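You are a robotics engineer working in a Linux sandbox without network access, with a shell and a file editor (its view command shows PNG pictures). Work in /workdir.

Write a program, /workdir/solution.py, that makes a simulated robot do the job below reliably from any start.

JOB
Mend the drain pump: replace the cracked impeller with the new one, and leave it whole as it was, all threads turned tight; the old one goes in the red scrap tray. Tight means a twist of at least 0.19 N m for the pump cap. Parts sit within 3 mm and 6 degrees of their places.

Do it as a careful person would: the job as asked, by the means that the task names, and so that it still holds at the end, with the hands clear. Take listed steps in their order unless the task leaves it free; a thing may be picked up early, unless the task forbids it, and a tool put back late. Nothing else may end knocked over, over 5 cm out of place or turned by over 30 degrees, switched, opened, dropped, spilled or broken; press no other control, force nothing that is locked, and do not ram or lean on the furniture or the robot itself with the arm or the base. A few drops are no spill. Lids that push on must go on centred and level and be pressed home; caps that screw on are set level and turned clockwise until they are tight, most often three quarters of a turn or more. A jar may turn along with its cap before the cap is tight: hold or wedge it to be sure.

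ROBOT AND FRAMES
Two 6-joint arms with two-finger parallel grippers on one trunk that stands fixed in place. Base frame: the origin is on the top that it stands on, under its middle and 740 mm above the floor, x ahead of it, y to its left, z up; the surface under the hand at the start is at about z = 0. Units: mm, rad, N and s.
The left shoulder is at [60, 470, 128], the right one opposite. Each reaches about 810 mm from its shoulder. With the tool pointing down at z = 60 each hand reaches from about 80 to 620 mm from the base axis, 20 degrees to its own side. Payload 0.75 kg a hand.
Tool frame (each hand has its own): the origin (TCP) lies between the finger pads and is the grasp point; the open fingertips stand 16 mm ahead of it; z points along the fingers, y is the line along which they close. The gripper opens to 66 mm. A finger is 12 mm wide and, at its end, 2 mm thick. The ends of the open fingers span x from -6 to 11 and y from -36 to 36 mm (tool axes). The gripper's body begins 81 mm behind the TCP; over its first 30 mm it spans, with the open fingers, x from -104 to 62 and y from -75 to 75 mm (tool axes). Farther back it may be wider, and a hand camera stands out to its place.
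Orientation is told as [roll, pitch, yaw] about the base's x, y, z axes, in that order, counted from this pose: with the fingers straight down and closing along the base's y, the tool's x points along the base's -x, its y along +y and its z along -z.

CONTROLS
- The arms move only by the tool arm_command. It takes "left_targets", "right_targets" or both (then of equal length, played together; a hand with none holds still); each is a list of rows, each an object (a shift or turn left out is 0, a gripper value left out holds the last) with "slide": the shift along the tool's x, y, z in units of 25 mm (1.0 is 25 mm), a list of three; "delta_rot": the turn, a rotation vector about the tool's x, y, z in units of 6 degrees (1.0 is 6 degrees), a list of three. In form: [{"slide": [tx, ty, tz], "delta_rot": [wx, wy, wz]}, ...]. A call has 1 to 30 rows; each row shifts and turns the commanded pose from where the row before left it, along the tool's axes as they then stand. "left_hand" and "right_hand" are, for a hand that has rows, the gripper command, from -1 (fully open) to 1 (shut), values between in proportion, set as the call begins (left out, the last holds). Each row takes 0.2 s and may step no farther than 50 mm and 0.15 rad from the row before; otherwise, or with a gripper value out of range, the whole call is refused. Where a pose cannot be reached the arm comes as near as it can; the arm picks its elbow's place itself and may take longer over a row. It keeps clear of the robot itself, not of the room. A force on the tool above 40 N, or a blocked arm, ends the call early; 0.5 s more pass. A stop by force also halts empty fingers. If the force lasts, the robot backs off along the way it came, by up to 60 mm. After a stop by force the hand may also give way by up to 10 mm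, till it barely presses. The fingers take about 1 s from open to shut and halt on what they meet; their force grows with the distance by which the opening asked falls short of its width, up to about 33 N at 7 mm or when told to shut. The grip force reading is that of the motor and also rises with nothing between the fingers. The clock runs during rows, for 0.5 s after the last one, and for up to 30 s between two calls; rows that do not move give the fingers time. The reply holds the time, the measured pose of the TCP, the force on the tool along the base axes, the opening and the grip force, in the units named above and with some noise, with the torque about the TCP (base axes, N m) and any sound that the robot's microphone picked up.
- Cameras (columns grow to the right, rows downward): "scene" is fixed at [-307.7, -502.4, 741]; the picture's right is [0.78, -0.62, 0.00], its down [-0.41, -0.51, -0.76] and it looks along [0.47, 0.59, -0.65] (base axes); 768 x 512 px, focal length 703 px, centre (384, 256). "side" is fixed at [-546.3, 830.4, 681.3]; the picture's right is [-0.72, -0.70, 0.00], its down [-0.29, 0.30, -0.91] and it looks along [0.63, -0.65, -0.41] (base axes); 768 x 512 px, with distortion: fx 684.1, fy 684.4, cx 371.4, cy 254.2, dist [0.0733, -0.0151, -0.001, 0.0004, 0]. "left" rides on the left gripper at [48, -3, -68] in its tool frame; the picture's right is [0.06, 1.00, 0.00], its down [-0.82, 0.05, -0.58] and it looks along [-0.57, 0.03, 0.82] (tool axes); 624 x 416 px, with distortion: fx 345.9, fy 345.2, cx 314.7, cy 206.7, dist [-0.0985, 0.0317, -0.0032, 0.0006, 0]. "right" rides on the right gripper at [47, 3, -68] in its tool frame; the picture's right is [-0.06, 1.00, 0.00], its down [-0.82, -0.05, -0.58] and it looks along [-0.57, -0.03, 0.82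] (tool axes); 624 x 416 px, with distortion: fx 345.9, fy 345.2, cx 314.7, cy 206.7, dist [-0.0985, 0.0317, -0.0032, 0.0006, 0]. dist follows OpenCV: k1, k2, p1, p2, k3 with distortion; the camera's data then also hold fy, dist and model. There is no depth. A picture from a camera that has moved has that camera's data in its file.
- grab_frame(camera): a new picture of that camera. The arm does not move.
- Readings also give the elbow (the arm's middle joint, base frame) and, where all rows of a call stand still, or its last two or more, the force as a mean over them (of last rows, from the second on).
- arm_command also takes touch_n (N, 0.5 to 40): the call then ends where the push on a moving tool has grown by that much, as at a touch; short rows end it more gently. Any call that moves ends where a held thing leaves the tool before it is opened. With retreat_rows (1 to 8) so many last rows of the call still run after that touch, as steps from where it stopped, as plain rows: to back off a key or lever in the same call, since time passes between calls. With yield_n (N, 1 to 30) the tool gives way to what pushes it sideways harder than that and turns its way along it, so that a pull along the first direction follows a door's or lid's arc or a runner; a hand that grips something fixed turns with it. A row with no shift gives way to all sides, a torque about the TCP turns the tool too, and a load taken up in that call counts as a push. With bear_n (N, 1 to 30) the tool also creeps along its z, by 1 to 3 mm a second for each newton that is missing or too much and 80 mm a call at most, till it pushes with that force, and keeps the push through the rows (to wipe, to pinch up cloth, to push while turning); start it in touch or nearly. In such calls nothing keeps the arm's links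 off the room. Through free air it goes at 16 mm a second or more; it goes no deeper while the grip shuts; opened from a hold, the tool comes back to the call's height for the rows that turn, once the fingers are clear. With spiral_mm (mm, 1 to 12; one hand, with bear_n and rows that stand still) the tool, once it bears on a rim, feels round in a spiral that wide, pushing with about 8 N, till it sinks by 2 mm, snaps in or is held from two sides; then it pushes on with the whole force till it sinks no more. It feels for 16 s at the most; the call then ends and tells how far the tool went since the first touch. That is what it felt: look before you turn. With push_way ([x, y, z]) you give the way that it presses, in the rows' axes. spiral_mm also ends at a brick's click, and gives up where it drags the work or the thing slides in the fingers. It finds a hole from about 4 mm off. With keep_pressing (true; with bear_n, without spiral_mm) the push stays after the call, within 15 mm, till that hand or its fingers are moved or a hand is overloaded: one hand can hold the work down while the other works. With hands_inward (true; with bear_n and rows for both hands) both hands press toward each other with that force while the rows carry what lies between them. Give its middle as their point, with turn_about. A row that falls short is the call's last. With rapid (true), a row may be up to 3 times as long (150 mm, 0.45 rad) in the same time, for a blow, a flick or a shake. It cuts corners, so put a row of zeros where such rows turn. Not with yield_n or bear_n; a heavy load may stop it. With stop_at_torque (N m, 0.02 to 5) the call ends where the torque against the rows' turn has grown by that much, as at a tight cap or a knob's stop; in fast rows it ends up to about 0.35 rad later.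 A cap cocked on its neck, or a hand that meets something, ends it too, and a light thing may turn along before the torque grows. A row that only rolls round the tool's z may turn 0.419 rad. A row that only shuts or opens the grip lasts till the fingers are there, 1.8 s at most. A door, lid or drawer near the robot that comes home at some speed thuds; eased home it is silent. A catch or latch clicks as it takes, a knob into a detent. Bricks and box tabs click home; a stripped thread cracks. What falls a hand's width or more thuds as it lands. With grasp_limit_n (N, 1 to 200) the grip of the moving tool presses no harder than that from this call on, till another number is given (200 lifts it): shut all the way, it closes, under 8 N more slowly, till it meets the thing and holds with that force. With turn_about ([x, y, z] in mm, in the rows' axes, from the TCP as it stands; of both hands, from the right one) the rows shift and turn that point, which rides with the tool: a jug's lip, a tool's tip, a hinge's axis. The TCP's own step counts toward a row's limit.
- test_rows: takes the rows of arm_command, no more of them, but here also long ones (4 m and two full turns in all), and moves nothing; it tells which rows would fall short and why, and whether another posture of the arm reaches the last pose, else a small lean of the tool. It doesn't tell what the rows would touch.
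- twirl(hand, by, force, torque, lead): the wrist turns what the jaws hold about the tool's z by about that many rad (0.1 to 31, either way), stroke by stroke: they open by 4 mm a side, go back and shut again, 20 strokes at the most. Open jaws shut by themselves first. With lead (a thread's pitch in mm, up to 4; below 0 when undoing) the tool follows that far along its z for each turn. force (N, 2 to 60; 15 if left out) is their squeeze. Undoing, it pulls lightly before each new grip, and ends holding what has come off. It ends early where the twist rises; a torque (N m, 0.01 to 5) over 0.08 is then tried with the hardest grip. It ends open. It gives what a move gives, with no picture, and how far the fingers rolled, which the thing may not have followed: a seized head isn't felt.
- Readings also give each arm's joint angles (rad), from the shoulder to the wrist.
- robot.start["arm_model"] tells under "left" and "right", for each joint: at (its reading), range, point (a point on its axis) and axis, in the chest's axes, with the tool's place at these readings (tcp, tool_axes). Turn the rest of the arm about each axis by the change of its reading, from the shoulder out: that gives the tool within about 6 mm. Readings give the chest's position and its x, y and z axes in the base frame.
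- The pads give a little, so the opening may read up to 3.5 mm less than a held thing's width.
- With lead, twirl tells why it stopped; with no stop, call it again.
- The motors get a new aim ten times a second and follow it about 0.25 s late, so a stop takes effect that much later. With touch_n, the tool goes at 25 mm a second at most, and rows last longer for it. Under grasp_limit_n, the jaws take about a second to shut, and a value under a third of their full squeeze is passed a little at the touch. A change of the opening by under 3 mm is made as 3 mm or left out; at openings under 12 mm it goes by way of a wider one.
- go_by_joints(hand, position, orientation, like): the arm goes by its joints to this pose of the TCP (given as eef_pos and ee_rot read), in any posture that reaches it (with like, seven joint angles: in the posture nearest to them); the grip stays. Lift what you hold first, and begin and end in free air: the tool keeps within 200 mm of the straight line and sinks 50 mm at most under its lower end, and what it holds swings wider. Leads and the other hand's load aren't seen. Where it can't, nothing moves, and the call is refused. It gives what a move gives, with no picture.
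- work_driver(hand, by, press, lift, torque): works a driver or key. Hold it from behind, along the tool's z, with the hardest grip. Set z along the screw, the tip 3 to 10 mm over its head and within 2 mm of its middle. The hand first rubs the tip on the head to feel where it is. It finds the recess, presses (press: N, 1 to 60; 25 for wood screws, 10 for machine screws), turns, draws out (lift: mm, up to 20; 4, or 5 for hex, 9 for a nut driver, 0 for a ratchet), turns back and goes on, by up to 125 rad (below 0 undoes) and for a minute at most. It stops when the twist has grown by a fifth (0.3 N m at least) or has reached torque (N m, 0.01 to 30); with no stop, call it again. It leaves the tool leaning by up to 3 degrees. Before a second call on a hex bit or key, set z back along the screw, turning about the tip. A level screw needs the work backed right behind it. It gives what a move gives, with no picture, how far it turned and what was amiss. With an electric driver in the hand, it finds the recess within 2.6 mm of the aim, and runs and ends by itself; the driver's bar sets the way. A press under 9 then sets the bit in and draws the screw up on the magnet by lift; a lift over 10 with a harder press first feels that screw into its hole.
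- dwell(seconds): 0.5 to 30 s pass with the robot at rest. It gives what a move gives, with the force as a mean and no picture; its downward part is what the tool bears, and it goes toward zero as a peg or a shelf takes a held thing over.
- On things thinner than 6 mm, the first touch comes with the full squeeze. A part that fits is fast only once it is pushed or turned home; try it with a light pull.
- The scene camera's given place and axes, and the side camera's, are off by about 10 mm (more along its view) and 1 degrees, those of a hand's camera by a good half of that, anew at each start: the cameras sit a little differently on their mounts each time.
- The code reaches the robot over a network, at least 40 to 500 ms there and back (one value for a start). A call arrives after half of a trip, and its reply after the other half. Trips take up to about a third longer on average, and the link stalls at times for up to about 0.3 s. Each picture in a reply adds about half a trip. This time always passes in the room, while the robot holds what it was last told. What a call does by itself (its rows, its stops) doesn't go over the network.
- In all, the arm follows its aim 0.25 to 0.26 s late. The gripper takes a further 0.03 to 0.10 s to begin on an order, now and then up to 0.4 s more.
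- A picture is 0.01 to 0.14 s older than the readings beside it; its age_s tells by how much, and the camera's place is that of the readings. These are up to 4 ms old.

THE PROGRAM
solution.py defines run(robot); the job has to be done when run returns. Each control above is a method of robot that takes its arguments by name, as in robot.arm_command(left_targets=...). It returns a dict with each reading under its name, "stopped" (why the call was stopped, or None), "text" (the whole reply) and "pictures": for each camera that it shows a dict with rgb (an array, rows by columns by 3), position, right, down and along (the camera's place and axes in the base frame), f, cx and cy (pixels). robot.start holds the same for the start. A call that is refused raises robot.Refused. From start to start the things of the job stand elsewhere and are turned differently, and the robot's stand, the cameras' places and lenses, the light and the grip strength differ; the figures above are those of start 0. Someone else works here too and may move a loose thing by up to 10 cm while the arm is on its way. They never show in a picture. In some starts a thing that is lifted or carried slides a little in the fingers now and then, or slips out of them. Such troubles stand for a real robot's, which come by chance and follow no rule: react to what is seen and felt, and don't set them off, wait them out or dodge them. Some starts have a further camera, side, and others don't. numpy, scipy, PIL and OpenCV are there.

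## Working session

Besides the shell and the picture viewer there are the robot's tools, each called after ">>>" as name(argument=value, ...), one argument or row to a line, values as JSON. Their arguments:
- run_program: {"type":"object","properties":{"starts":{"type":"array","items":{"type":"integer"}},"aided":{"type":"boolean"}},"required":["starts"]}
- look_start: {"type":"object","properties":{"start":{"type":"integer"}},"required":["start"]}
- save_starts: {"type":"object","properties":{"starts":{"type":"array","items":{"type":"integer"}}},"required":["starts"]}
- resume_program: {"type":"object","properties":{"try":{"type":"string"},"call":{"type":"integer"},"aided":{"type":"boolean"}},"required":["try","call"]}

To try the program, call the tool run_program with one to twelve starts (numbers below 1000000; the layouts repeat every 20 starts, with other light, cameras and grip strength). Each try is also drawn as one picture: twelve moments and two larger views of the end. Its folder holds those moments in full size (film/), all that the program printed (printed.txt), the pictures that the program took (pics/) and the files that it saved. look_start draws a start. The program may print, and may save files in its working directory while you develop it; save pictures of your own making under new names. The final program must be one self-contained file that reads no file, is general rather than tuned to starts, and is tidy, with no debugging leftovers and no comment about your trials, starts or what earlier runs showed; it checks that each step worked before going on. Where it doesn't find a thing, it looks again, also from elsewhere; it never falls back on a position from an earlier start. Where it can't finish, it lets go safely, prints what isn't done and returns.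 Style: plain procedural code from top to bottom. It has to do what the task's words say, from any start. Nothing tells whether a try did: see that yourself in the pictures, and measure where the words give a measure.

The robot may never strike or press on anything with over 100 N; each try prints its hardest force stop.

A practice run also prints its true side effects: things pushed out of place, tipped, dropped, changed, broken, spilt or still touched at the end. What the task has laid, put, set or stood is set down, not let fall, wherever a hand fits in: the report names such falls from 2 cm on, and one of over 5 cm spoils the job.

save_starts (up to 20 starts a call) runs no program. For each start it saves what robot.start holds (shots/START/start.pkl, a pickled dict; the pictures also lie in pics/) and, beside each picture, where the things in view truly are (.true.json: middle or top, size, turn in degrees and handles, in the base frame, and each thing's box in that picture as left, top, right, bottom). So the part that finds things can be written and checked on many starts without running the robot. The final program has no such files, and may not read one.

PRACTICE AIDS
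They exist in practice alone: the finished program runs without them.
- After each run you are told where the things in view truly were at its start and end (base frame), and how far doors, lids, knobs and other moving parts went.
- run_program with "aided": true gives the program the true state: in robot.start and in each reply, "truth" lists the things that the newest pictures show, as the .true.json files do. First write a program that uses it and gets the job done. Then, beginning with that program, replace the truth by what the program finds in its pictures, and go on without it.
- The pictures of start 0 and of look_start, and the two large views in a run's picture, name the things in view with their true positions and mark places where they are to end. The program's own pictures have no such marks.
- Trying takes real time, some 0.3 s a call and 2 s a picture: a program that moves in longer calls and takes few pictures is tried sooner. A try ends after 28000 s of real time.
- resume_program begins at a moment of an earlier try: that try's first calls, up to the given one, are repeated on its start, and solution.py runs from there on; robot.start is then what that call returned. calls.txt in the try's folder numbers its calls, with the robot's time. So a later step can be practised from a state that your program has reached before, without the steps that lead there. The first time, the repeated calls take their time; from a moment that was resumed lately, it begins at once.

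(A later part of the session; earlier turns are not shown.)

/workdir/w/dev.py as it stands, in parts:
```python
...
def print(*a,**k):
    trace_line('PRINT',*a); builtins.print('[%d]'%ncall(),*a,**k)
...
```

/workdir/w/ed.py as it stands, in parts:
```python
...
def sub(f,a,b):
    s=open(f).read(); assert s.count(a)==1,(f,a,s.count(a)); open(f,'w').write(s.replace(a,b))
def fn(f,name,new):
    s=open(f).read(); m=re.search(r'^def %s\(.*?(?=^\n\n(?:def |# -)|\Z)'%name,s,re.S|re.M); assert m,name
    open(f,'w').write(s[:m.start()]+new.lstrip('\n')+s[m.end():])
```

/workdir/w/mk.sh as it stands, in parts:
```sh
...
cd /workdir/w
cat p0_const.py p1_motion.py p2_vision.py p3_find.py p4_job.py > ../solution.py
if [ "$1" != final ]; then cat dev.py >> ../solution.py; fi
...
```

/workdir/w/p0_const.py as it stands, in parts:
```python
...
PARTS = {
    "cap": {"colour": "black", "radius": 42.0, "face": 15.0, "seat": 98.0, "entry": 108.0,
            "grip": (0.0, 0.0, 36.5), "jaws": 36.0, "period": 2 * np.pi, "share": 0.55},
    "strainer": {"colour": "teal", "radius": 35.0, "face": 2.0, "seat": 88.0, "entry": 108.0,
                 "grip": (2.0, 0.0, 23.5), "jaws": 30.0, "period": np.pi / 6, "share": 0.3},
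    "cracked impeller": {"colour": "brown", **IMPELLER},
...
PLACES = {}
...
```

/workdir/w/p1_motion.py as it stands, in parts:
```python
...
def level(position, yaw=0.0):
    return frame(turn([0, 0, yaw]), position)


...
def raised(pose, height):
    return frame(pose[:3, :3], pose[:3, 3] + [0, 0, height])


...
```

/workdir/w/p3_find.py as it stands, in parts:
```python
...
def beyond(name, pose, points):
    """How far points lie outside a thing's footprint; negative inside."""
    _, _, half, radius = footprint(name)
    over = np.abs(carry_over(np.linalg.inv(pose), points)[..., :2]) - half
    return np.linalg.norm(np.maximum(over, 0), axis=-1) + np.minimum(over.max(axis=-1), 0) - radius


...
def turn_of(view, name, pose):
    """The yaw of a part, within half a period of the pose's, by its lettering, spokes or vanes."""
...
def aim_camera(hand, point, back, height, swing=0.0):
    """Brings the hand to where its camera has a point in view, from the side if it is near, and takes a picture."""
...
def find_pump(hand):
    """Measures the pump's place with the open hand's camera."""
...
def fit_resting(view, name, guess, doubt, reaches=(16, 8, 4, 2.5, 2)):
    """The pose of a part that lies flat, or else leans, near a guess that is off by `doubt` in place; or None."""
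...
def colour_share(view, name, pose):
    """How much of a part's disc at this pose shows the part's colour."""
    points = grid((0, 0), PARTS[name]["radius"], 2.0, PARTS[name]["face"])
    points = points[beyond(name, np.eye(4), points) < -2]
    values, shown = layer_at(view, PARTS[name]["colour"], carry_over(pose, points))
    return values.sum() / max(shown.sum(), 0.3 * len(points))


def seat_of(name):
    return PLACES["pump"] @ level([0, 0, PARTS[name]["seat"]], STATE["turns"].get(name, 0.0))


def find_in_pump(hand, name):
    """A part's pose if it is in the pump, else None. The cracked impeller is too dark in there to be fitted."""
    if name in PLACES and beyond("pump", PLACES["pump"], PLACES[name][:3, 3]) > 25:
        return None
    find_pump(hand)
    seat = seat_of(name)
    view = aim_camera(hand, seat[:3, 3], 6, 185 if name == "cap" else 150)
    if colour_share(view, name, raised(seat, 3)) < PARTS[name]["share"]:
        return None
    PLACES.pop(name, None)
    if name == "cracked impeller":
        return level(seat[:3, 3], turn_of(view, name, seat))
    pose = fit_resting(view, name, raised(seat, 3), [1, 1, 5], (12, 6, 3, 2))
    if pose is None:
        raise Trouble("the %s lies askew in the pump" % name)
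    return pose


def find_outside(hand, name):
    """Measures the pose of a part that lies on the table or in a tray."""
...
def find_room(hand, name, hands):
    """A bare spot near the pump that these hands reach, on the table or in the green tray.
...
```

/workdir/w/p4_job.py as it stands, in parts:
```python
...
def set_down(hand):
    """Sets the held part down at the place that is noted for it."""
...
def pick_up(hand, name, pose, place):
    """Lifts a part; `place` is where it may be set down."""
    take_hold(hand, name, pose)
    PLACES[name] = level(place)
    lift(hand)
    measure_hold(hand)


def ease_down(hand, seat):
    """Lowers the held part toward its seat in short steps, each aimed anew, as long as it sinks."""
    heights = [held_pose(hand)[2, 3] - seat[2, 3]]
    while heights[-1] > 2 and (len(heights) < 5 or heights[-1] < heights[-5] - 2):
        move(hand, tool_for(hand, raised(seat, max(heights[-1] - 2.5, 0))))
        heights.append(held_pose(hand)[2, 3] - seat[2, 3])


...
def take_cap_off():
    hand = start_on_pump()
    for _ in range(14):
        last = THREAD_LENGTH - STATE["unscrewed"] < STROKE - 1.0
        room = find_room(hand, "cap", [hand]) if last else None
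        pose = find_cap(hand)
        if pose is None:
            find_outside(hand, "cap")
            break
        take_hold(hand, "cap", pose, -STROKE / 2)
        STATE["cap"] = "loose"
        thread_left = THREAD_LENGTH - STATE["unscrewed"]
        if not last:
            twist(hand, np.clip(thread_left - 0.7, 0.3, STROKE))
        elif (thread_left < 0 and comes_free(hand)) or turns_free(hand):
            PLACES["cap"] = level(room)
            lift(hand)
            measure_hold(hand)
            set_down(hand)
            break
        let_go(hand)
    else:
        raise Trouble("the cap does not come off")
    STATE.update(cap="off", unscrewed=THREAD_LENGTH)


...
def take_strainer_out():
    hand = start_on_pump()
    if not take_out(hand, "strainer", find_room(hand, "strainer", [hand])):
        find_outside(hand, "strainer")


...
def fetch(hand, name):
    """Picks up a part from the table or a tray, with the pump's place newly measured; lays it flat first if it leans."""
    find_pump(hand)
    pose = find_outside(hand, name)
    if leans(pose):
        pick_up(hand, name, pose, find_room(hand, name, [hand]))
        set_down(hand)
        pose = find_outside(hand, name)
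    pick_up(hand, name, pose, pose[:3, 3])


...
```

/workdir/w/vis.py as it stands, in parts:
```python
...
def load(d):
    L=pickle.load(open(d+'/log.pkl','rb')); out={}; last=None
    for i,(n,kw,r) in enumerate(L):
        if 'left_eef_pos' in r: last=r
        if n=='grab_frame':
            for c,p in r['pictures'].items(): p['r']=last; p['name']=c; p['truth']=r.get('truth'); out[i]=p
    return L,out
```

```bash
cd /workdir/w; cat dev.py; echo ------; cat x3.py; echo ------; cat x5.py; echo -----; cat x4.py; echo ----; cat off.py; cat sum.sh
```

```text
# ---- development harness
import pickle, time, copy, functools, traceback, os
np.set_printoptions(precision=2, suppress=True, linewidth=220)
import builtins
TRACE=[]
def trace_line(*a): TRACE.append(' '.join(str(x) for x in a))
def print(*a,**k):
    trace_line('PRINT',*a); builtins.print('[%d]'%ncall(),*a,**k)
LOG=[]; DEG=np.array([1,1,1,57.3,57.3,57.3]); DEV={'base':0,'truth':{},'ck':{},'depth':0}
class Proxy:
    def __init__(s,robot):
        s._r=robot; s.start=robot.start; s.Refused=robot.Refused; LOG.clear(); LOG.append(('start',{},robot.start,None)); note(robot.start)
    def __getattr__(s,name):
        f=getattr(s._r,name)
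        def g(**kw):
            r=f(**kw); note(r); keep=dict(r)
            if name=='grab_frame':
                keep['pictures']={c:{**p,'rgb':cv2.imencode('.png',p['rgb'])[1]} for c,p in r['pictures'].items()}
            LOG.append((name,kw,keep,snapshot() if name=='grab_frame' else None))
            if name!='grab_frame' and extra(r): trace_line('      [%d] !! %s'%(ncall(),str([e[:90] for e in extra(r)])))
            return r
        return g
def snapshot():
    return copy.deepcopy({'ARMS':ARMS,'PLACES':PLACES,'WOOD':WOOD,'STATE':{k:v for k,v in STATE.items() if k not in ('robot','reading','troubles')}})
def ncall(): return DEV['base']+len(LOG)-1
def note(r):
    for o in r.get('truth') or []: DEV['truth'][o['name']]=o
def extra(r):
    return [l for l in r['text'].split('\n') if l and not l.startswith(('stops so far','t:','left_','right_','chest','left joints allow','right joints allow'))] or ''
def say(*a): trace_line('  '*DEV['depth']+'[%d t=%.0f]'%(ncall(),STATE['reading']['t']),*a)
def ps(T):
    if T is None: return 'None'
    return '(%.1f %.1f %.1f | %.1f tilt %.1f)'%(*T[:3,3],np.degrees(yaw_of(T)),np.degrees(np.arccos(min(1,abs(T[2,2])))))
TN={'pump':'drain pump','cap':'pump cap','strainer':'coin strainer','green tray':'green spares tray','red tray':'red scrap tray'}
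def ts(name):
    o=DEV['truth'].get(TN.get(name,name))
    return '' if o is None else 'true(%.0f %.0f %.0f | %.0f tilt %s)'%(o['centre'][0],o['centre'][1],o['foot_top_z'][0],o['yaw'],o.get('tilt'))
def hs(h):
    r=STATE['reading']
    return 'tool%s F=%s T=%s op=%s'%(ps(tool_pose(h)),r[h+'_wrist_force'],r[h+'_ft_torque'],r[h+'_opening'])
def wrap(name,after=None,nest=False):
    f=globals().get(name)
    if f is None: return
    @functools.wraps(f)
    def g(*a,**k):
        lab=name+str([x if isinstance(x,str) else round(float(x),2) for x in a if isinstance(x,(str,int,float))])+(str(k) if k else '')
        if nest:
            say('>',lab); DEV['ck'][ncall()]=(lab,snapshot()); DEV['depth']+=1
        try: out=f(*a,**k)
        except Exception as e:
            if nest: DEV['depth']-=1
            say(lab,'RAISED',repr(e)); raise
        if nest: DEV['depth']-=1
        if after:
            m=after(out,*a,**k)
            if m is not None: say(lab,m)
        return out
    globals()[name]=g
def hold_text(h):
    H=np.linalg.inv(ARMS[h]['hold']); return 'tcp in part %s tilt %s'%(H[:3,3],np.degrees(ARMS[h]['hold'][:2,2]))
wrap('find_pump',lambda o,h:'%s %s off=%s'%(ps(PLACES['pump']),ts('pump'),np.degrees(ARMS[h]['offset'])))
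wrap('weigh_sighting',lambda o,h,*a,**k:None if o else 'REJECTED')
wrap('fit_pump',lambda o,*a:None if o else 'NONE')
wrap('calibrate_mount',lambda o,h:'%s %s'%(o,ARMS[h]['mount'][:3,3]))
wrap('calibrate_arm',lambda o,h:'%s %s off=%s'%(ps(PLACES['pump']),ts('pump'),np.degrees(ARMS[h]['offset'])))
wrap('find_tray',lambda o,n,h:ps(o)+ts(n))
wrap('find_outside',lambda o,h,n:ps(o)+ts(n))
wrap('find_in_pump',lambda o,h,n:ps(o)+ts(n))
wrap('find_cap',lambda o,h:'unscrewed %.1f'%np.degrees(STATE['unscrewed']))
wrap('find_room',lambda o,*a:o)
wrap('colour_share',lambda o,*a:'%.2f'%o if 0.08<o<0.6 else None)
wrap('fit_part',lambda o,*a:None if o is not None else 'NONE')
wrap('fit_leaning',lambda o,v,n,g:'LEANING '+ps(o)+ts(n))
wrap('measure_hold',lambda o,h:hold_text(h)+' held'+ps(held_pose(h))+ts(ARMS[h]['holds']))
wrap('take_hold',lambda o,h,*a:hs(h)+' '+hold_text(h))
wrap('press',lambda o,h,*a,**k:hs(h)+(' held'+ps(held_pose(h)) if ARMS[h]['holds'] else ''))
wrap('lower',lambda o,h,g:'err %s'%(own_gap(tool_pose(h),g)*DEG) if DEV.get('v') else None)
wrap('move',lambda o,h,g,step=25,within=None:None if (within is None or np.linalg.norm(own_gap(tool_pose(h),g)[:2])<within) and not DEV.get('v') else 'err %s'%(own_gap(tool_pose(h),g)*DEG))
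wrap('ease_down',lambda o,h,s:'left %.1f '%(held_pose(h)[2,3]-s[2,3])+hs(h)+' held'+ps(held_pose(h)))
wrap('twist',lambda o,h,*a,**k:'%s '%o+hs(h))
wrap('comes_free',lambda o,h:'%s '%o+hs(h))
wrap('is_scrapped',lambda o,h:'%s '%o+ts('cracked impeller'))
wrap('is_seated',lambda o,h,n:'%s '%o+ts(n))
for n in ('look_around','get_ready','take_cap_off','take_strainer_out','scrap_old_impeller','put_impeller_in','put_strainer_in','screw_cap_on','tidy_up','set_down','pick_up','insert','drag_pump'): wrap(n,nest=True)
_run=run
def finish():
    open('trace.txt','w').write('\n'.join(TRACE)+'\n')
    pickle.dump(LOG,open('log.pkl','wb')); pickle.dump(DEV['ck'],open('ck.pkl','wb'))
def resume(robot,snap,base):
    DEV['base']=base; robot=Proxy(robot)
    ARMS.update(snap['ARMS']); PLACES.update(snap['PLACES']); WOOD.update(snap['WOOD']); STATE.update(snap['STATE'],robot=robot,reading=robot.start,troubles=(Trouble,robot.Refused))
def run(robot):
    try: _run(Proxy(robot))
    except Exception: traceback.print_exc(file=__import__('sys').stdout)
    finally: finish()

def resumed(try_,call,body):
    def run(robot):
        ck=pickle.load(open('/workdir/runs/%s/ck.pkl'%try_,'rb')); resume(robot,ck[call][1],call)
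        try: body()
        except Exception: traceback.print_exc(file=__import__('sys').stdout)
        finally: mark('end'); finish()
    return run
def mark(lab): say('mark',lab); DEV['ck'][ncall()]=(lab,snapshot())
------

# practice only: lets each part go once during a lift, to see how it lands and how the program recovers
DROPPED={}
_lift=lift
def drop(hand,name,what):
    play(hand,[{'slide':[0,0,-0.1]}]*2,**{hand+'_hand':1-2*20/66}); play(hand,[{}]*3)
    STATE['robot'].grab_frame(camera=hand)
    print('DROP',name,what,ts(name),'pump',ts('pump'))
def lift(hand):
    name=ARMS[hand]['holds']; here=tool_pose(hand)
    if name and opening(hand)>10 and here[2,3]<160:
        key=(name,bool(here[2,3]>70))
        if key not in DROPPED:
            rng=np.random.default_rng(int(abs(here[0,3])*1000)); h=DROPPED[key]=rng.uniform(15,70 if key[1] else 110)
            goal=overhead(hand,here); h=min(h,goal[2,3]-here[2,3])
            follow(hand,line_to(hand,raised(here,h),10)); drop(hand,name,'from %.0f %s'%(h,'pump' if key[1] else 'table'))
            follow(hand,line_to(hand,goal,10)); set_jaws(hand,0)
            raise Trouble('the held thing left the tool (practice)')
    _lift(hand)
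------

# practice only: lets parts go at random points of a carry, to see how they land and how the program recovers
DROPPED={}; RNG=[]
_follow=follow
def follow(hand,path,**options):
    name=ARMS[hand]['holds']
    if not RNG: RNG.append(np.random.default_rng(int(abs(STATE['reading']['left_eef_pos'][0]+STATE['reading']['left_wrist_force'][0])*1000)))
    if name and grips(hand) and len(path)>5 and not options and name not in DROPPED:
        a,b=(kinematics(hand,j)[0][:3,3] for j in (path[0],path[-1]))
        if np.linalg.norm((a-b)[:2])>60 and RNG[0].random()<0.6:
            DROPPED[name]=1; k=int(RNG[0].integers(2,len(path)-1))
            _follow(hand,path[:k]); _follow(hand,path[k-1:k+3],**{hand+'_hand':1-2*22/66}); play(hand,[{}]*4)
            for c in STATE['fixed cameras']+[hand]: STATE['robot'].grab_frame(camera=c)
            print('DROP',name,'at',kinematics(hand,path[k-1])[0][:3,3].round(),ts(name),'pump',ts('pump'))
            set_jaws(hand,0)
            return 'the held thing left the tool (practice)'
    return _follow(hand,path,**options)
-----

def body():
    make_safe()
    take_strainer_out()
    hand=STATE['worker']; find_outside(hand,'strainer'); print(ts('strainer'),ts('pump'))
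run=resumed('026_start21',184,body)
----
import sys,pickle,os; sys.path.insert(0,'w')
for f in ('p0_const','p1_motion','p2_vision','p3_find','p4_job'):
    if os.path.exists(f'w/{f}.py'): exec(compile(open(f'w/{f}.py').read(),f,'exec'))
from mont import mont
from scipy.optimize import least_squares
np.set_printoptions(precision=2, suppress=True, linewidth=220)
inv=np.linalg.inv
D=np.array([1,1,1,57.3,57.3,57.3])
def mk(camera,p):
    if 'r' in p: STATE['reading']=p['r']
    v=view_of(camera,p); v['rgb']=p['rgb']; return v
def loadlog(d):
    L=pickle.load(open(d+'/log.pkl','rb')); out={}; last=None
    for i,(n,kw,r) in enumerate(L):
        if 'left_eef_pos' in r: last=r
        if n=='grab_frame':
            for c,p in r['pictures'].items(): p['r']=last; p['name']=c; p['truth']=r.get('truth'); out[i]=p
    return L,out
def boot(st):
    STATE['reading']=st; WOOD.clear(); PLACES.clear()
    for h in HANDS: set_up_arm(h,st)
def drawfit(v,pose,shape,s=1,gamma=0.7,im=None):
    if im is None:
        im=(255*(v['rgb'][...,::-1]/255)**gamma).astype(np.uint8); im[v['clear']<0.5,0]=90
        im=cv2.resize(im,None,fx=s,fy=s,interpolation=cv2.INTER_CUBIC)
    for o in shape['outlines']:
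        P,E,A,n=trace(v,pose,o,shape['bodies'],2.0); U=project(v,carry_over(pose,P))
        eye=inv(pose)[:3,3]; Q=o['points'].copy(); Q[((eye-Q)*o['normals']).sum(1)>0,2]-=o['depth']
        for u in project(v,carry_over(pose,Q)): cv2.circle(im,tuple(int(x) for x in ((u+.5)*s-.5)*16),12,(0,0,255),-1,cv2.LINE_AA,4)
        for u,e,a in zip(U,E,A): cv2.circle(im,tuple(int(x) for x in ((e+.5)*s-.5)*16),18,(0,255,0) if abs((u-e)@a)<0.9 else (0,200,255),-1,cv2.LINE_AA,4)
    return im
def truth(r,name):
    for o in r.get('truth') or []:
        if o['name']==name: return o
def tpose(o): return level(list(o['centre'][:2])+[o['foot_top_z'][0]],np.radians(o['yaw']))
def classpic(v):
    im=np.zeros(v['light'].shape+(3,),np.uint8)+128
    for n,c in dict(wood=(140,190,220),navy=(200,60,0),teal=(200,200,0),green=(0,170,0),red=(0,0,220),brown=(20,70,140),white=(255,255,255),black=(0,0,0)).items(): im[v[n]>0.5]=c
    return im
def fit_dims(items, make, x0, doubt, reaches=(5,3,2), fixed_prior=None):
    """items: list of (view, pose in camera); make(x)->shape"""
    x=np.array(x0,float); n=len(x); ch=np.zeros((len(items),6))
    for reach in reaches:
        T=[]
        for (v,g),c in zip(items,ch):
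            sh=make(x); pose=nudged(g,c); row=[]
            for k,o in enumerate(sh['outlines']):
                Pp,E,A,_=trace(v,pose,o,sh['bodies'],reach)
                eye=inv(pose)[:3,3]; Q=o['points'].copy(); low=((eye-Q)*o['normals']).sum(1)>0; Q[low,2]-=o['depth']
                idx=np.array([np.argmin(np.linalg.norm(Q-p,axis=1)) for p in Pp],int)
                row.append((k,idx,low[idx],E,A))
            T.append(row)
        def res(z):
            sh=make(z[:n]); out=[(z[:n]-x0)/(fixed_prior if fixed_prior is not None else 3.0)]
            for j,((v,g),row) in enumerate(zip(items,T)):
                c=z[n+6*j:n+6*j+6]; pose=nudged(g,c); out.append(c/doubt)
                for k,idx,low,E,A in row:
                    if len(idx)==0: continue
                    o=sh['outlines'][k]; Q=o['points'][idx].copy(); Q[low,2]-=o['depth']
                    out.append(((project(v,carry_over(pose,Q))-E)*A).sum(1)/0.4)
            return np.concatenate(out)
        s=least_squares(res,np.r_[x,ch.ravel()],loss='cauchy',x_scale='jac')
        x=s.x[:n]; ch=s.x[n:].reshape(-1,6)
        print(reach,x,'median',np.median(abs(s.fun))*0.4)
    return x,[nudged(g,c) for (v,g),c in zip(items,ch)]

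def loadrun(d):
    """new-format logs: returns LOG and dict index -> picture (with reading and snapshot)"""
    L=pickle.load(open(d+'/log.pkl','rb')); out={}; last=None
    for i,(n,kw,r,snap) in enumerate(L):
        if 'left_eef_pos' in r: last=r
        if n=='grab_frame':
            for c,p in r['pictures'].items():
                p['png']=p['rgb']; p['r']=last; p['name']=c; p['truth']=r.get('truth'); p['snap']=snap; out[i]=p
    return L,out
import copy
def restore(p):
    s=copy.deepcopy(p['snap'])
    for d,k in ((ARMS,'ARMS'),(PLACES,'PLACES'),(WOOD,'WOOD'),(STATE,'STATE')): d.clear(); d.update(s[k])
    p=dict(p); p['rgb']=cv2.imdecode(p['png'],1)
    return mk(p['name'],p)
def rectify(v,pose,z,span,cell=0.25):
    pts=grid((0,0),span,cell,z); px=project(v,carry_over(inv(v['pose'])@pose,pts))
    return cv2.remap(v['rgb'][...,::-1].copy(),px[...,0].astype(np.float32),px[...,1].astype(np.float32),cv2.INTER_CUBIC)
#!/bin/bash
# compact summary of the runs with this number
for d in /workdir/runs/$1_*; do echo "== $(basename $d) $(tail -3 $d/trace.txt | grep -o '\[[0-9]* t=[0-9]*\]' | tail -1) touchstops=$(grep -c 'changed by as much' $d/trace.txt)"; grep -E "PRINT|RAISED|NONE|REJECTED|!!" $d/trace.txt | grep -vE "changed by as much|torque grew|is mended" | cut -c1-170 | head -${2:-8}; done
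```

```bash
cd /workdir; w/sum.sh 030 14; cat w/pics.py; cat w/show.py
```

```text
== 030_start21 [641 t=1062] touchstops=1
      [149] !! ['heard: thud']
PRINT DROP cap at [242.  97. 182.] true(243 94 -5 | 109 tilt 12) pump true(309 20 0 | -109 tilt 0)
    [154 t=264] move['left']{'step': 30} RAISED Trouble('the left arm was stopped: the held thing left the tool (practice)')
  [154 t=264] set_down['left'] RAISED Trouble('the left arm was stopped: the held thing left the tool (practice)')
[154 t=264] take_cap_off[] RAISED Trouble('the left arm was stopped: the held thing left the tool (practice)')
PRINT take cap off: the left arm was stopped: the held thing left the tool (practice)
  [165 t=277] fit_part['cap'] NONE
      [252] !! ['heard: thud']
PRINT DROP cracked impeller at [ 238. -154.  182.] true(260 -150 -18 | 89 tilt 128) pump true(309 20 0 | -109 tilt 0)
    [257 t=434] move['right']{'step': 30} RAISED Trouble('the right arm was stopped: the held thing left the tool (practice)')
  [257 t=434] set_down['right'] RAISED Trouble('the right arm was stopped: the held thing left the tool (practice)')
[257 t=434] scrap_old_impeller[] RAISED Trouble('the right arm was stopped: the held thing left the tool (practice)')
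PRINT scrap old impeller: the right arm was stopped: the held thing left the tool (practice)
  [275 t=470] fit_part['cracked impeller'] NONE
== 030_start23 [302 t=418] touchstops=0
      [145] !! ['heard: thud']
PRINT DROP cap at [118. 127. 187.] true(120 128 0 | 124 tilt 0) pump true(156 1 0 | -70 tilt 0)
    [150 t=225] move['left']{'step': 30} RAISED Trouble('the left arm was stopped: the held thing left the tool (practice)')
  [150 t=225] set_down['left'] RAISED Trouble('the left arm was stopped: the held thing left the tool (practice)')
[150 t=225] take_cap_off[] RAISED Trouble('the left arm was stopped: the held thing left the tool (practice)')
PRINT take cap off: the left arm was stopped: the held thing left the tool (practice)
PRINT DROP strainer at [138.  54. 186.] true(293 38 0 | 131 tilt 180) pump true(156 1 0 | -70 tilt 0)
    [187 t=262] move['left']{'step': 30} RAISED Trouble('the left arm was stopped: the held thing left the tool (practice)')
  [187 t=262] set_down['left'] RAISED Trouble('the left arm was stopped: the held thing left the tool (practice)')
[187 t=262] take_strainer_out[] RAISED Trouble('the left arm was stopped: the held thing left the tool (practice)')
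PRINT take strainer out: the left arm was stopped: the held thing left the tool (practice)
  [199 t=272] fit_part['strainer'] NONE
      [269] !! ['heard: thud']
PRINT DROP new impeller at [189. 127. 185.] true(182 190 -14 | 143 tilt 136) pump true(156 1 0 | -70 tilt 0)
== 030_start27 [591 t=817] touchstops=0
      [146] !! ['heard: thud']
PRINT DROP cap at [278. 239. 180.] true(270 243 3 | 158 tilt 1) pump true(316 45 0 | -64 tilt 0)
    [151 t=225] move['left']{'step': 30} RAISED Trouble('the left arm was stopped: the held thing left the tool (practice)')
  [151 t=225] set_down['left'] RAISED Trouble('the left arm was stopped: the held thing left the tool (practice)')
[151 t=225] take_cap_off[] RAISED Trouble('the left arm was stopped: the held thing left the tool (practice)')
PRINT take cap off: the left arm was stopped: the held thing left the tool (practice)
PRINT DROP cracked impeller at [234.  34. 181.] true(201 21 0 | -91 tilt 0) pump true(316 45 0 | -64 tilt 0)
    [208 t=293] move['left']{'step': 30} RAISED Trouble('the left arm was stopped: the held thing left the tool (practice)')
  [208 t=293] set_down['left'] RAISED Trouble('the left arm was stopped: the held thing left the tool (practice)')
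[208 t=293] scrap_old_impeller[] RAISED Trouble('the left arm was stopped: the held thing left the tool (practice)')
PRINT scrap old impeller: the left arm was stopped: the held thing left the tool (practice)
      [345] !! ['heard: thud']
PRINT DROP strainer at [275. 155. 181.] true(274 153 -3 | -56 tilt 12) pump true(316 45 0 | -64 tilt 0)
    [350 t=490] move['left']{'step': 30} RAISED Trouble('the left arm was stopped: the held thing left the tool (practice)')
== 030_start28 [295 t=518] touchstops=5
      [220] !! ['heard: thud']
PRINT DROP cracked impeller at [ 343. -201.  186.] true(344 -209 4 | -153 tilt 0) pump true(284 -7 0 | -116 tilt 0)
    [225 t=409] move['right']{'step': 30} RAISED Trouble('the right arm was stopped: the held thing left the tool (practice)')
  [225 t=409] set_down['right'] RAISED Trouble('the right arm was stopped: the held thing left the tool (practice)')
[225 t=409] scrap_old_impeller[] RAISED Trouble('the right arm was stopped: the held thing left the tool (practice)')
PRINT scrap old impeller: the right arm was stopped: the held thing left the tool (practice)
      [253] !! ['heard: thud']
PRINT DROP new impeller at [275.  60. 187.] true(268 73 -11 | 32 tilt 128) pump true(284 -7 0 | -116 tilt 0)
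    [258 t=468] move['left']{'step': 30} RAISED Trouble('the left arm was stopped: the held thing left the tool (practice)')
  [258 t=468] insert['left', 10.0] RAISED Trouble('the left arm was stopped: the held thing left the tool (practice)')
[258 t=468] put_impeller_in[] RAISED Trouble('the left arm was stopped: the held thing left the tool (practice)')
PRINT put impeller in: the left arm was stopped: the held thing left the tool (practice)
  [265 t=478] fit_part['new impeller'] NONE
  [265 t=478] fit_part['new impeller'] NONE
== 030_start30 [492 t=757] touchstops=0
      [169] !! ['heard: thud']
PRINT DROP strainer at [162. 104. 184.] true(168 106 0 | -130 tilt 0) pump true(245 38 0 | -122 tilt 0)
    [174 t=279] move['left']{'step': 30} RAISED Trouble('the left arm was stopped: the held thing left the tool (practice)')
  [174 t=279] set_down['left'] RAISED Trouble('the left arm was stopped: the held thing left the tool (practice)')
[174 t=279] take_strainer_out[] RAISED Trouble('the left arm was stopped: the held thing left the tool (practice)')
PRINT take strainer out: the left arm was stopped: the held thing left the tool (practice)
      [342] !! ['heard: thud']
PRINT DROP cap at [251. 298. 184.] true(275 300 4 | 129 tilt 0) pump true(245 38 0 | -122 tilt 0)
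    [347 t=524] move['left']{'step': 30} RAISED Trouble('the left arm was stopped: the held thing left the tool (practice)')
  [347 t=524] insert['left', 6.0] RAISED Trouble('the left arm was stopped: the held thing left the tool (practice)')
[347 t=524] screw_cap_on[] RAISED Trouble('the left arm was stopped: the held thing left the tool (practice)')
PRINT screw cap on: the left arm was stopped: the held thing left the tool (practice)
== 030_start31 [368 t=549] touchstops=0
PRINT DROP cap at [186.  65. 179.] true(190 82 -2 | 131 tilt 10) pump true(248 6 0 | -147 tilt 0)
    [149 t=241] move['left']{'step': 30} RAISED Trouble('the left arm was stopped: the held thing left the tool (practice)')
  [149 t=241] set_down['left'] RAISED Trouble('the left arm was stopped: the held thing left the tool (practice)')
[149 t=241] take_cap_off[] RAISED Trouble('the left arm was stopped: the held thing left the tool (practice)')
PRINT take cap off: the left arm was stopped: the held thing left the tool (practice)
  [158 t=250] fit_part['cap'] NONE
      [177] !! ['heard: thud']
PRINT DROP strainer at [184.  70. 183.] true(212 140 -2 | 171 tilt 18) pump true(248 6 0 | -147 tilt 0)
    [182 t=279] move['left']{'step': 30} RAISED Trouble('the left arm was stopped: the held thing left the tool (practice)')
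  [182 t=279] set_down['left'] RAISED Trouble('the left arm was stopped: the held thing left the tool (practice)')
[182 t=279] take_strainer_out[] RAISED Trouble('the left arm was stopped: the held thing left the tool (practice)')
PRINT take strainer out: the left arm was stopped: the held thing left the tool (practice)
      [261] !! ['heard: thud']
PRINT DROP new impeller at [225. 201. 182.] true(262 128 -22 | -42 tilt 128) pump true(248 6 0 | -147 tilt 0)
== 030_start33 [320 t=520] touchstops=3
      [141] !! ['heard: thud']
PRINT DROP cap at [226. 138. 186.] true(233 137 -5 | 117 tilt 11) pump true(302 57 0 | -101 tilt 0)
    [146 t=255] move['left']{'step': 30} RAISED Trouble('the left arm was stopped: the held thing left the tool (practice)')
  [146 t=255] set_down['left'] RAISED Trouble('the left arm was stopped: the held thing left the tool (practice)')
[146 t=255] take_cap_off[] RAISED Trouble('the left arm was stopped: the held thing left the tool (practice)')
PRINT take cap off: the left arm was stopped: the held thing left the tool (practice)
  [157 t=267] fit_part['cap'] NONE
PRINT DROP strainer at [259.  91. 184.] true(112 113 0 | -174 tilt 180) pump true(302 57 0 | -101 tilt 0)
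    [182 t=300] move['left']{'step': 30} RAISED Trouble('the left arm was stopped: the held thing left the tool (practice)')
  [182 t=300] set_down['left'] RAISED Trouble('the left arm was stopped: the held thing left the tool (practice)')
[182 t=300] take_strainer_out[] RAISED Trouble('the left arm was stopped: the held thing left the tool (practice)')
PRINT take strainer out: the left arm was stopped: the held thing left the tool (practice)
  [191 t=311] fit_part['strainer'] NONE
PRINT DROP cracked impeller at [275.  53. 184.] true(314 56 39 | -77 tilt 130) pump true(302 57 0 | -101 tilt 0)
== 030_start34 [310 t=477] touchstops=5
      [138] !! ['heard: thud']
PRINT DROP cap at [234. 194. 185.] true(239 242 0 | 168 tilt 10) pump true(211 38 0 | -55 tilt 0)
    [143 t=220] move['left']{'step': 30} RAISED Trouble('the left arm was stopped: the held thing left the tool (practice)')
  [143 t=220] set_down['left'] RAISED Trouble('the left arm was stopped: the held thing left the tool (practice)')
[143 t=220] take_cap_off[] RAISED Trouble('the left arm was stopped: the held thing left the tool (practice)')
PRINT take cap off: the left arm was stopped: the held thing left the tool (practice)
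  [155 t=237] fit_part['cap'] NONE
      [174] !! ['heard: thud', 'stopped in row 4 (left hand): the held thing left the tool; the commanded pose is now the ']
    [174 t=262] move['left']{'step': 30, 'within': None} RAISED Trouble('the left arm was stopped: stopped in row 4 (left hand): the held thing left the tool; the command
  [174 t=262] set_down['left'] RAISED Trouble('the left arm was stopped: stopped in row 4 (left hand): the held thing left the tool; the commanded pose is now the measure
[174 t=262] take_strainer_out[] RAISED Trouble('the left arm was stopped: stopped in row 4 (left hand): the held thing left the tool; the commanded pose is now the measur
PRINT take strainer out: the left arm was stopped: stopped in row 4 (left hand): the held thing left the tool; the commanded pose is now the measured one
    [250 t=395] lower['left'] RAISED Trouble('the left hand met something on its way down')
    [250 t=395] take_hold['left', 'new impeller'] RAISED Trouble('the left hand met something on its way down')
exec(open('w/off.py').read())
d=sys.argv[1]; idx=[int(x) for x in sys.argv[2].split(',')]; base=int(sys.argv[3]) if len(sys.argv)>3 else 0
L,P=loadrun('runs/'+d); ims=[]
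for i in idx:
    im=cv2.imdecode(P[i-base]['png'],1)[...,::-1].copy(); im=cv2.resize(im,(624,416)); cv2.putText(im,str(i),(5,25),0,0.9,(0,255,255),2); ims.append(im)
n=3 if len(ims)>4 else 2 if len(ims)>1 else 1
while len(ims)%n: ims.append(ims[0]*0)
cv2.imwrite('w/m1.png',np.vstack([np.hstack(ims[i:i+n]) for i in range(0,len(ims),n)]))
exec(open('w/off.py').read())
d=sys.argv[1]; a,b=int(sys.argv[2]),int(sys.argv[3]); base=int(sys.argv[4]) if len(sys.argv)>4 else 0
L=pickle.load(open('runs/'+d+'/log.pkl','rb'))
for i in range(a,b+1):
    n,kw,r,s=L[i-base]
    if n=='grab_frame': print(i,'pic',kw); continue
    h='left' if 'left_targets' in kw else 'right'
    rows=kw.get(h+'_targets',[]); tot=np.sum([x.get('slide',[0,0,0]) for x in rows],0)*25
    print(i,h[0],'t%.1f'%r['t'],len(rows),tot,{k:(round(v,2) if isinstance(v,float) else v) for k,v in kw.items() if 'targets' not in k},r[h+'_eef_pos'],'F',r[h+'_wrist_force'],'T',r[h+'_ft_torque'],'op',r[h+'_opening'],r[h+'_grip_force'],(r['stopped'] or '')[:70])
```

```bash
cd /workdir; grep -l "stopped in row.*held thing left" runs/*/trace.txt runs/*/printed.txt runs/*/calls.txt 2>/dev/null | sed 's/\/[a-z]*.txt//' | sort -u; ls runs | wc -l; python3 w/show.py 030_start34 164 176
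```

```text
runs/019_start4
runs/020_start10
runs/021_start35
runs/026_start20
runs/029_start38
runs/030_start34
70
164 pic {'camera': 'left'}
165 l t249.2 1 [0 0 0] {'left_hand': 0.09} [208.0, 43.5, 154.9] F [0.9, 0.4, 2.1] T [0.03, 0.07, 0.01] op 29.9 0.1 
166 l t250.6 4 [-4.34 -0.01 15.24] {} [208.7, 39.3, 140.0] F [1.8, -2.5, 3.8] T [0.23, 0.01, -0.01] op 29.9 0.1 
167 l t252.6 7 [ 0.22  2.33 25.3 ] {'touch_n': 15} [208.8, 39.3, 114.4] F [0.3, -0.5, 3.5] T [0.17, 0.11, 0.03] op 29.9 0.1 
168 l t253.6 2 [-0.78  0.48 -2.  ] {} [208.8, 40.4, 113.0] F [-3.0, 7.9, -1.1] T [-0.22, 0.0, 0.0] op 29.9 0.0 
169 l t254.6 2 [-2.1  -0.12 -1.33] {} [209.2, 39.9, 112.9] F [-2.3, 6.1, -0.8] T [0.13, 0.11, 0.03] op 29.9 0.1 
170 l t255.8 1 [0 0 0] {'left_hand': 1.0} [209.4, 38.2, 113.0] F [-2.2, 6.3, -0.6] T [-0.16, -0.05, 0.02] op 12.6 33.3 
171 l t258.2 9 [  0.65  -4.73 -83.5 ] {} [208.8, 39.8, 186.6] F [0.0, 1.5, -4.4] T [-0.17, -0.08, 0.01] op 12.6 33.0 
172 pic {'camera': 'left'}
173 l t260.2 6 [115.08 -93.23   7.37] {} [101.8, 139.9, 189.2] F [1.6, -7.7, 1.4] T [0.01, 0.1, -0.01] op 12.6 33.0 
174 l t262.1 6 [  0.11   5.48 127.16] {} [101.4, 141.5, 99.6] F [-1.0, 2.4, -2.1] T [-0.22, -0.1, -0.05] op 0.0 25.5 stopped in row 4 (left hand): the held thing left the tool; the comman
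175 l t263.3 1 [0 0 0] {'left_hand': 0.09} [101.7, 141.5, 99.6] F [0.2, -1.2, 1.1] T [0.2, 0.09, 0.03] op 29.9 0.1 
176 l t265.9 10 [  0.45  -4.33 -91.02] {} [100.4, 142.7, 183.1] F [0.3, -1.1, -5.8] T [-0.2, -0.08, 0.0] op 29.9 0.0 
```

```bash
cd /workdir; sed -n '/take_strainer_out/,+30p' runs/030_start34/trace.txt | cut -c1-220 | head -60; ls runs
```

```text
[156 t=240] > take_strainer_out[]
  [158 t=242] find_room['left', 'strainer'] [109.2  142.25   0.  ]
  [161 t=245] find_pump['left'] (218.9 42.4 0.0 | 125.8 tilt 0.0) true(211 38 0 | -55 tilt 0) off=[ 0.01  0.16 -0.   -2.83 -0.5  -0.48]
  [164 t=248] find_in_pump['left', 'strainer'] (218.6 43.0 89.6 | 125.7 tilt 0.0)true(211 38 88 | -55 tilt 0)
  [164 t=248] > pick_up['left', 'strainer']
    [170 t=256] take_hold['left', 'strainer'] tool(218.9 40.0 111.5 | -84.4 tilt 0.1) F=[-2.2, 6.3, -0.6] T=[-0.16, -0.05, 0.02] op=12.6 tcp in part [-2.6   1.53 21.87] tilt [-0.07  0.06]
    [172 t=258] measure_hold['left'] tcp in part [-2.32  0.76 28.07] tilt [0.51 0.51] held(217.6 43.7 157.0 | 126.1 tilt 0.6)true(211 39 149 | -50 tilt 5)
  [172 t=258] > set_down['left']
      [174] !! ['heard: thud', 'stopped in row 4 (left hand): the held thing left the tool; the commanded pose is now the ']
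    [174 t=262] move['left']{'step': 30, 'within': None} RAISED Trouble('the left arm was stopped: stopped in row 4 (left hand): the held thing left the tool; the commanded pose is now the measured one')
  [174 t=262] set_down['left'] RAISED Trouble('the left arm was stopped: stopped in row 4 (left hand): the held thing left the tool; the commanded pose is now the measured one')
[174 t=262] take_strainer_out[] RAISED Trouble('the left arm was stopped: stopped in row 4 (left hand): the held thing left the tool; the commanded pose is now the measured one')
PRINT take strainer out: the left arm was stopped: stopped in row 4 (left hand): the held thing left the tool; the commanded pose is now the measured one
[176 t=266] > take_strainer_out[]
  [180 t=273] find_room['left', 'strainer'] [248.89 442.44   0.  ]
  [180 t=273] find_in_pump['left', 'strainer'] Nonetrue(106 139 0 | -48 tilt 0)
  [185 t=283] colour_share['strainer'] 0.58
  [185 t=283] find_outside['left', 'strainer'] (111.7 140.9 0.7 | 12.5 tilt 0.0)true(106 139 0 | -48 tilt 0)
[186 t=286] > scrap_old_impeller[]
  [189 t=290] calibrate_mount['right'] True [ 40.34   6.11 -65.91]
  [192 t=295] find_pump['right'] (206.4 40.3 0.0 | 126.9 tilt 0.0) true(211 38 0 | -55 tilt 0) off=[-0.    0.02  0.01  1.23  0.04 -0.07]
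  [203 t=311] calibrate_arm['right'] (207.7 39.8 0.0 | 125.7 tilt 0.0) true(211 38 0 | -55 tilt 0) off=[-0.02 -0.04  0.15  1.15 -0.02  1.05]
  [208 t=324] find_tray['red tray', 'right'] (296.0 -208.0 0.0 | 92.0 tilt 0.0)true(300 -208 0 | -90 tilt 0)
  [210 t=328] is_scrapped['right'] False true(211 38 60 | -55 tilt 0)
  [213 t=332] find_pump['right'] (208.2 39.7 0.0 | 125.7 tilt 0.0) true(211 38 0 | -55 tilt 0) off=[-0.02 -0.03  0.14  1.17  0.01  1.04]
  [216 t=335] find_in_pump['right', 'cracked impeller'] (208.2 39.7 60.0 | 126.0 tilt 0.0)true(211 38 60 | -55 tilt 0)
  [216 t=335] > pick_up['right', 'cracked impeller']
    [221 t=343] take_hold['right', 'cracked impeller'] tool(209.7 40.9 91.0 | 35.7 tilt 0.1) F=[-1.7, -7.0, 1.4] T=[0.23, 0.0, 0.01] op=13.6 tcp in part [ 0.03 -1.94 30.95] tilt [-0.01 -0.07]
    [223 t=346] measure_hold['right'] tcp in part [-0.11 -2.2  30.31] tilt [-0.03 -0.  ] held(207.5 38.5 153.4 | 125.9 tilt 0.2)true(211 38 152 | -54 tilt 1)
  [223 t=346] > set_down['right']
    [227 t=354] press['right', 3.0] tool(297.3 -205.9 38.5 | 48.3 tilt 0.1) F=[1.3, 0.6, 3.0] T=[-0.1, 0.16, -0.02] op=13.4 held(295.8 -207.4 8.2 | 138.6 tilt 0.1)
002_start0
003_start0
004_start0
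005_start0
006_start0
007_start0
008_start0
009_start0
010_start0
011_start0
012_start1
013_start1
014_start0
015_start0
016_start0
017_start0
018_start15
018_start2
018_start3
019_start15
019_start4
019_start5
019_start6
019_start7
019_start8
020_start10
020_start12
020_start17
020_start6
020_start8
020_start9
021_start11
021_start13
021_start14
021_start16
021_start18
021_start19
021_start35
021_start37
022_start20
022_start21
022_start23
022_start24
022_start26
022_start29
023_start20
024_start20
025_start20
026_start12
026_start20
026_start21
026_start23
026_start26
026_start29
027_start26
028_start21
029_start20
029_start22
029_start25
029_start26
029_start29
029_start38
030_start21
030_start23
030_start27
030_start28
030_start30
030_start31
030_start33
030_start34
```

```bash
cd /workdir; cat > w/d15.py <<'E'
import pickle,glob,numpy as np,os
np.set_printoptions(precision=0,suppress=True,linewidth=200)
for d in ['019_start4','020_start10','021_start35','026_start20','029_start38','030_start34']:
    L=pickle.load(open('runs/%s/log.pkl'%d,'rb'))
    for i,e in enumerate(L):
        n,kw,r=e[:3]
        if n=='arm_command' and 'held thing left' in (r['stopped'] or ''):
            h='left' if 'left_targets' in kw else 'right'
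            print(d,i,r['stopped'][:30])
            for j in range(i-4,i+1):
                n,kw,r=L[j][:3]
                if n=='arm_command':
                    rows=kw.get(h+'_targets',[])
                    print('    ',j,'t',r['t'],len(rows),np.sum([x.get('slide',[0,0,0]) for x in rows],0)*25,r[h+'_eef_pos'],r[h+'_opening'],{k:v for k,v in kw.items() if 'targets' not in k})
E
python3 w/d15.py
```

```text
019_start4 197 stopped in row 5 (right hand):
     193 t 278.8 2 [-1. -2.  0.] [289.8, 5.0, 129.1] 26.1 {}
     194 t 281.2 9 [-0. -0. 40.] [290.1, 6.4, 94.9] 26.1 {'touch_n': 15}
     195 t 282.2 2 [ 2. -1.  4.] [289.4, 5.1, 90.1] 26.1 {}
     196 t 283.2 1 [0 0 0] [290.5, 4.9, 88.5] 13.9 {'right_hand': 1.0}
     197 t 285.2 9 [ -0.  -0. -76.] [290.6, 3.3, 123.1] 0.0 {}
020_start10 367 stopped in row 14 (left hand):
     363 t 545.3 6 [ 2.  1. 26.] [257.1, 316.9, 43.9] 35.7 {'touch_n': 15}
     364 t 546.4 2 [ 3. -0.  3.] [255.5, 318.1, 41.5] 35.7 {}
     365 t 547.4 2 [ 2. -0.  0.] [253.9, 319.1, 40.3] 35.7 {}
     366 t 548.7 1 [0 0 0] [253.6, 319.2, 40.2] 12.9 {'left_hand': 1.0}
     367 t 552.5 14 [  -4.   -1. -132.] [251.4, 323.2, 164.9] 0.0 {}
021_start35 43 stopped in row 18 (left hand):
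     39 t 62.0 3 [ 1.  1. 38.] [403.5, 50.4, 125.2] 49.9 {}
     40 t 64.6 9 [ 0. -1. 37.] [402.9, 49.6, 89.6] 49.9 {'touch_n': 15}
     41 t 65.8 2 [ 3. -2. 14.] [402.5, 51.3, 88.9] 49.9 {}
     42 t 67.2 1 [0 0 0] [402.3, 51.5, 88.5] 24.4 {'left_hand': 1.0}
     43 t 72.0 18 [ 42. -46. -12.] [372.1, 107.3, 89.2] 0.0 {}
021_start35 446 stopped in row 9 (left hand): 
     442 t 726.6 2 [-3. -1. -1.] [337.0, 290.7, 65.5] 35.5 {}
     443 t 728.8 7 [ 3.  1. 27.] [338.5, 290.0, 42.3] 35.5 {'touch_n': 15}
     444 t 730.0 2 [ 2. -0.  2.] [337.2, 290.7, 40.1] 35.5 {}
     445 t 731.4 1 [0 0 0] [336.9, 290.8, 39.5] 13.0 {'left_hand': 1.0}
     446 t 734.3 16 [  -2.   -5. -154.] [333.6, 291.6, 115.3] 0.0 {}
026_start20 494 stopped in row 8 (left hand): 
     490 t 739.0 2 [-1.  2. -1.] [193.8, 170.2, 62.5] 35.5 {}
     491 t 741.0 6 [ 1.  2. 26.] [194.4, 168.7, 38.7] 35.5 {'touch_n': 15}
     492 t 742.1 2 [2. 2. 1.] [195.5, 170.8, 37.6] 35.5 {}
     493 t 743.4 1 [0 0 0] [195.4, 171.1, 37.3] 12.9 {'left_hand': 1.0}
     494 t 746.4 8 [ -4.  -3. -75.] [194.1, 171.0, 104.1] 0.0 {}
029_start38 390 stopped in row 13 (left hand):
     386 t 606.1 6 [ 2.  3. 26.] [98.1, 166.5, 41.4] 35.7 {'touch_n': 15}
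     387 t 607.2 2 [ 6. -2.  2.] [95.7, 173.2, 36.1] 35.7 {}
     388 t 608.3 2 [ -6.  -1. -10.] [95.8, 171.6, 40.8] 35.7 {}
     389 t 609.6 1 [0 0 0] [95.9, 171.4, 41.1] 12.8 {'left_hand': 1.0}
     390 t 613.1 16 [  -2.  -14. -146.] [92.8, 173.3, 155.0] 0.0 {}
030_start34 174 stopped in row 4 (left hand): 
     170 t 255.8 1 [0 0 0] [209.4, 38.2, 113.0] 12.6 {'left_hand': 1.0}
     171 t 258.2 9 [  1.  -5. -84.] [208.8, 39.8, 186.6] 12.6 {}
     173 t 260.2 6 [115. -93.   7.] [101.8, 139.9, 189.2] 12.6 {}
     174 t 262.1 6 [  0.   5. 127.] [101.4, 141.5, 99.6] 0.0 {}
```

```bash
cd /workdir/w; mkdir -p old/v4; cp p?_*.py dev.py old/v4/; cat ed.py; python3 - <<'E'
from ed import *
fn('p3_find.py','find_in_pump','''def find_in_pump(hand, name):
    """A part's pose if it is in the pump, else None. The cracked impeller is too dark in there to be fitted."""
    if name in PLACES and beyond("pump", PLACES["pump"], PLACES[name][:3, 3]) > 25:
        return None
    find_pump(hand)
    seat = seat_of(name)
    view = aim_camera(hand, seat[:3, 3], 6, 185 if name == "cap" else 150)
    if colour_share(view, name, raised(seat, 3)) < PARTS[name]["share"]:
        return None
    if name == "cracked impeller":
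        pose = level(seat[:3, 3], turn_of(view, name, seat))
    else:
        pose = fit_resting(view, name, raised(seat, 3), [1, 1, 5], (12, 6, 3, 2))
    if pose is not None:
        PLACES.pop(name, None)
    return pose
''')
sub('p4_job.py','''def ease_down(hand, seat):''','''def lay_aside(hand, name, pose):
    """Moves a part that has slipped from the fingers to a bare spot, where it lies flat and in nothing's way."""
    pick_up(hand, name, pose, find_room(hand, name, [hand]))
    set_down(hand)


def ease_down(hand, seat):''')
sub('p4_job.py','''            find_outside(hand, "cap")
            break''','''            lay_aside(hand, "cap", find_outside(hand, "cap"))
            break''')
sub('p4_job.py','''        find_outside(hand, "strainer")''','''        lay_aside(hand, "strainer", find_outside(hand, "strainer"))''')
sub('p4_job.py','''        pick_up(hand, name, pose, find_room(hand, name, [hand]))
        set_down(hand)
        pose = find_outside(hand, name)''','''        lay_aside(hand, name, pose)
        pose = find_outside(hand, name)''')
E
python3 pics.py 2>/dev/null; cd /workdir; grep -n "new impeller" runs/030_start28/trace.txt | cut -c1-160 | head -20
```

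```text
import re
def sub(f,a,b):
    s=open(f).read(); assert s.count(a)==1,(f,a,s.count(a)); open(f,'w').write(s.replace(a,b))
def fn(f,name,new):
    s=open(f).read(); m=re.search(r'^def %s\(.*?(?=^\n\n(?:def |# -)|\Z)'%name,s,re.S|re.M); assert m,name
    open(f,'w').write(s[:m.start()]+new.lstrip('\n')+s[m.end():])
7:  [32 t=58] find_outside['left', 'new impeller'] (252.3 198.9 4.1 | 3.1 tilt 0.0)true(243 195 4 | -88 tilt 0)
85:  [235 t=432] find_in_pump['left', 'new impeller'] Nonetrue(243 195 4 | -88 tilt 0)
86:  [235 t=432] is_seated['left', 'new impeller'] False true(243 195 4 | -88 tilt 0)
88:  [243 t=445] find_outside['left', 'new impeller'] (252.0 199.2 4.0 | 3.1 tilt 0.0)true(243 195 4 | -88 tilt 0)
89:  [243 t=445] > pick_up['left', 'new impeller']
90:    [249 t=455] take_hold['left', 'new impeller'] tool(251.9 197.4 36.8 | -87.3 tilt 0.1) F=[-0.5, -0.4, 4.5] T=[-0.14, -0.01, 0.02] op=13.4 tcp in part [-0.
94:PRINT DROP new impeller at [275.  60. 187.] true(268 73 -11 | 32 tilt 128) pump true(284 -7 0 | -116 tilt 0)
101:  [265 t=478] fit_part['new impeller'] NONE
102:  [265 t=478] fit_part['new impeller'] NONE
103:  [265 t=478] fit_leaning['new impeller'] LEANING Nonetrue(268 73 -11 | 32 tilt 128)
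104:  [265 t=478] find_in_pump['left', 'new impeller'] RAISED Trouble('the new impeller lies askew in the pump')
105:  [265 t=478] is_seated['left', 'new impeller'] RAISED Trouble('the new impeller lies askew in the pump')
106:[265 t=478] put_impeller_in[] RAISED Trouble('the new impeller lies askew in the pump')
107:PRINT put impeller in: the new impeller lies askew in the pump
110:  [272 t=487] fit_part['new impeller'] NONE
111:  [272 t=487] fit_part['new impeller'] NONE
112:  [272 t=487] fit_leaning['new impeller'] LEANING Nonetrue(268 73 -11 | 32 tilt 128)
113:  [272 t=487] find_in_pump['left', 'new impeller'] RAISED Trouble('the new impeller lies askew in the pump')
114:  [272 t=487] is_seated['left', 'new impeller'] RAISED Trouble('the new impeller lies askew in the pump')
115:[272 t=487] put_impeller_in[] RAISED Trouble('the new impeller lies askew in the pump')
```

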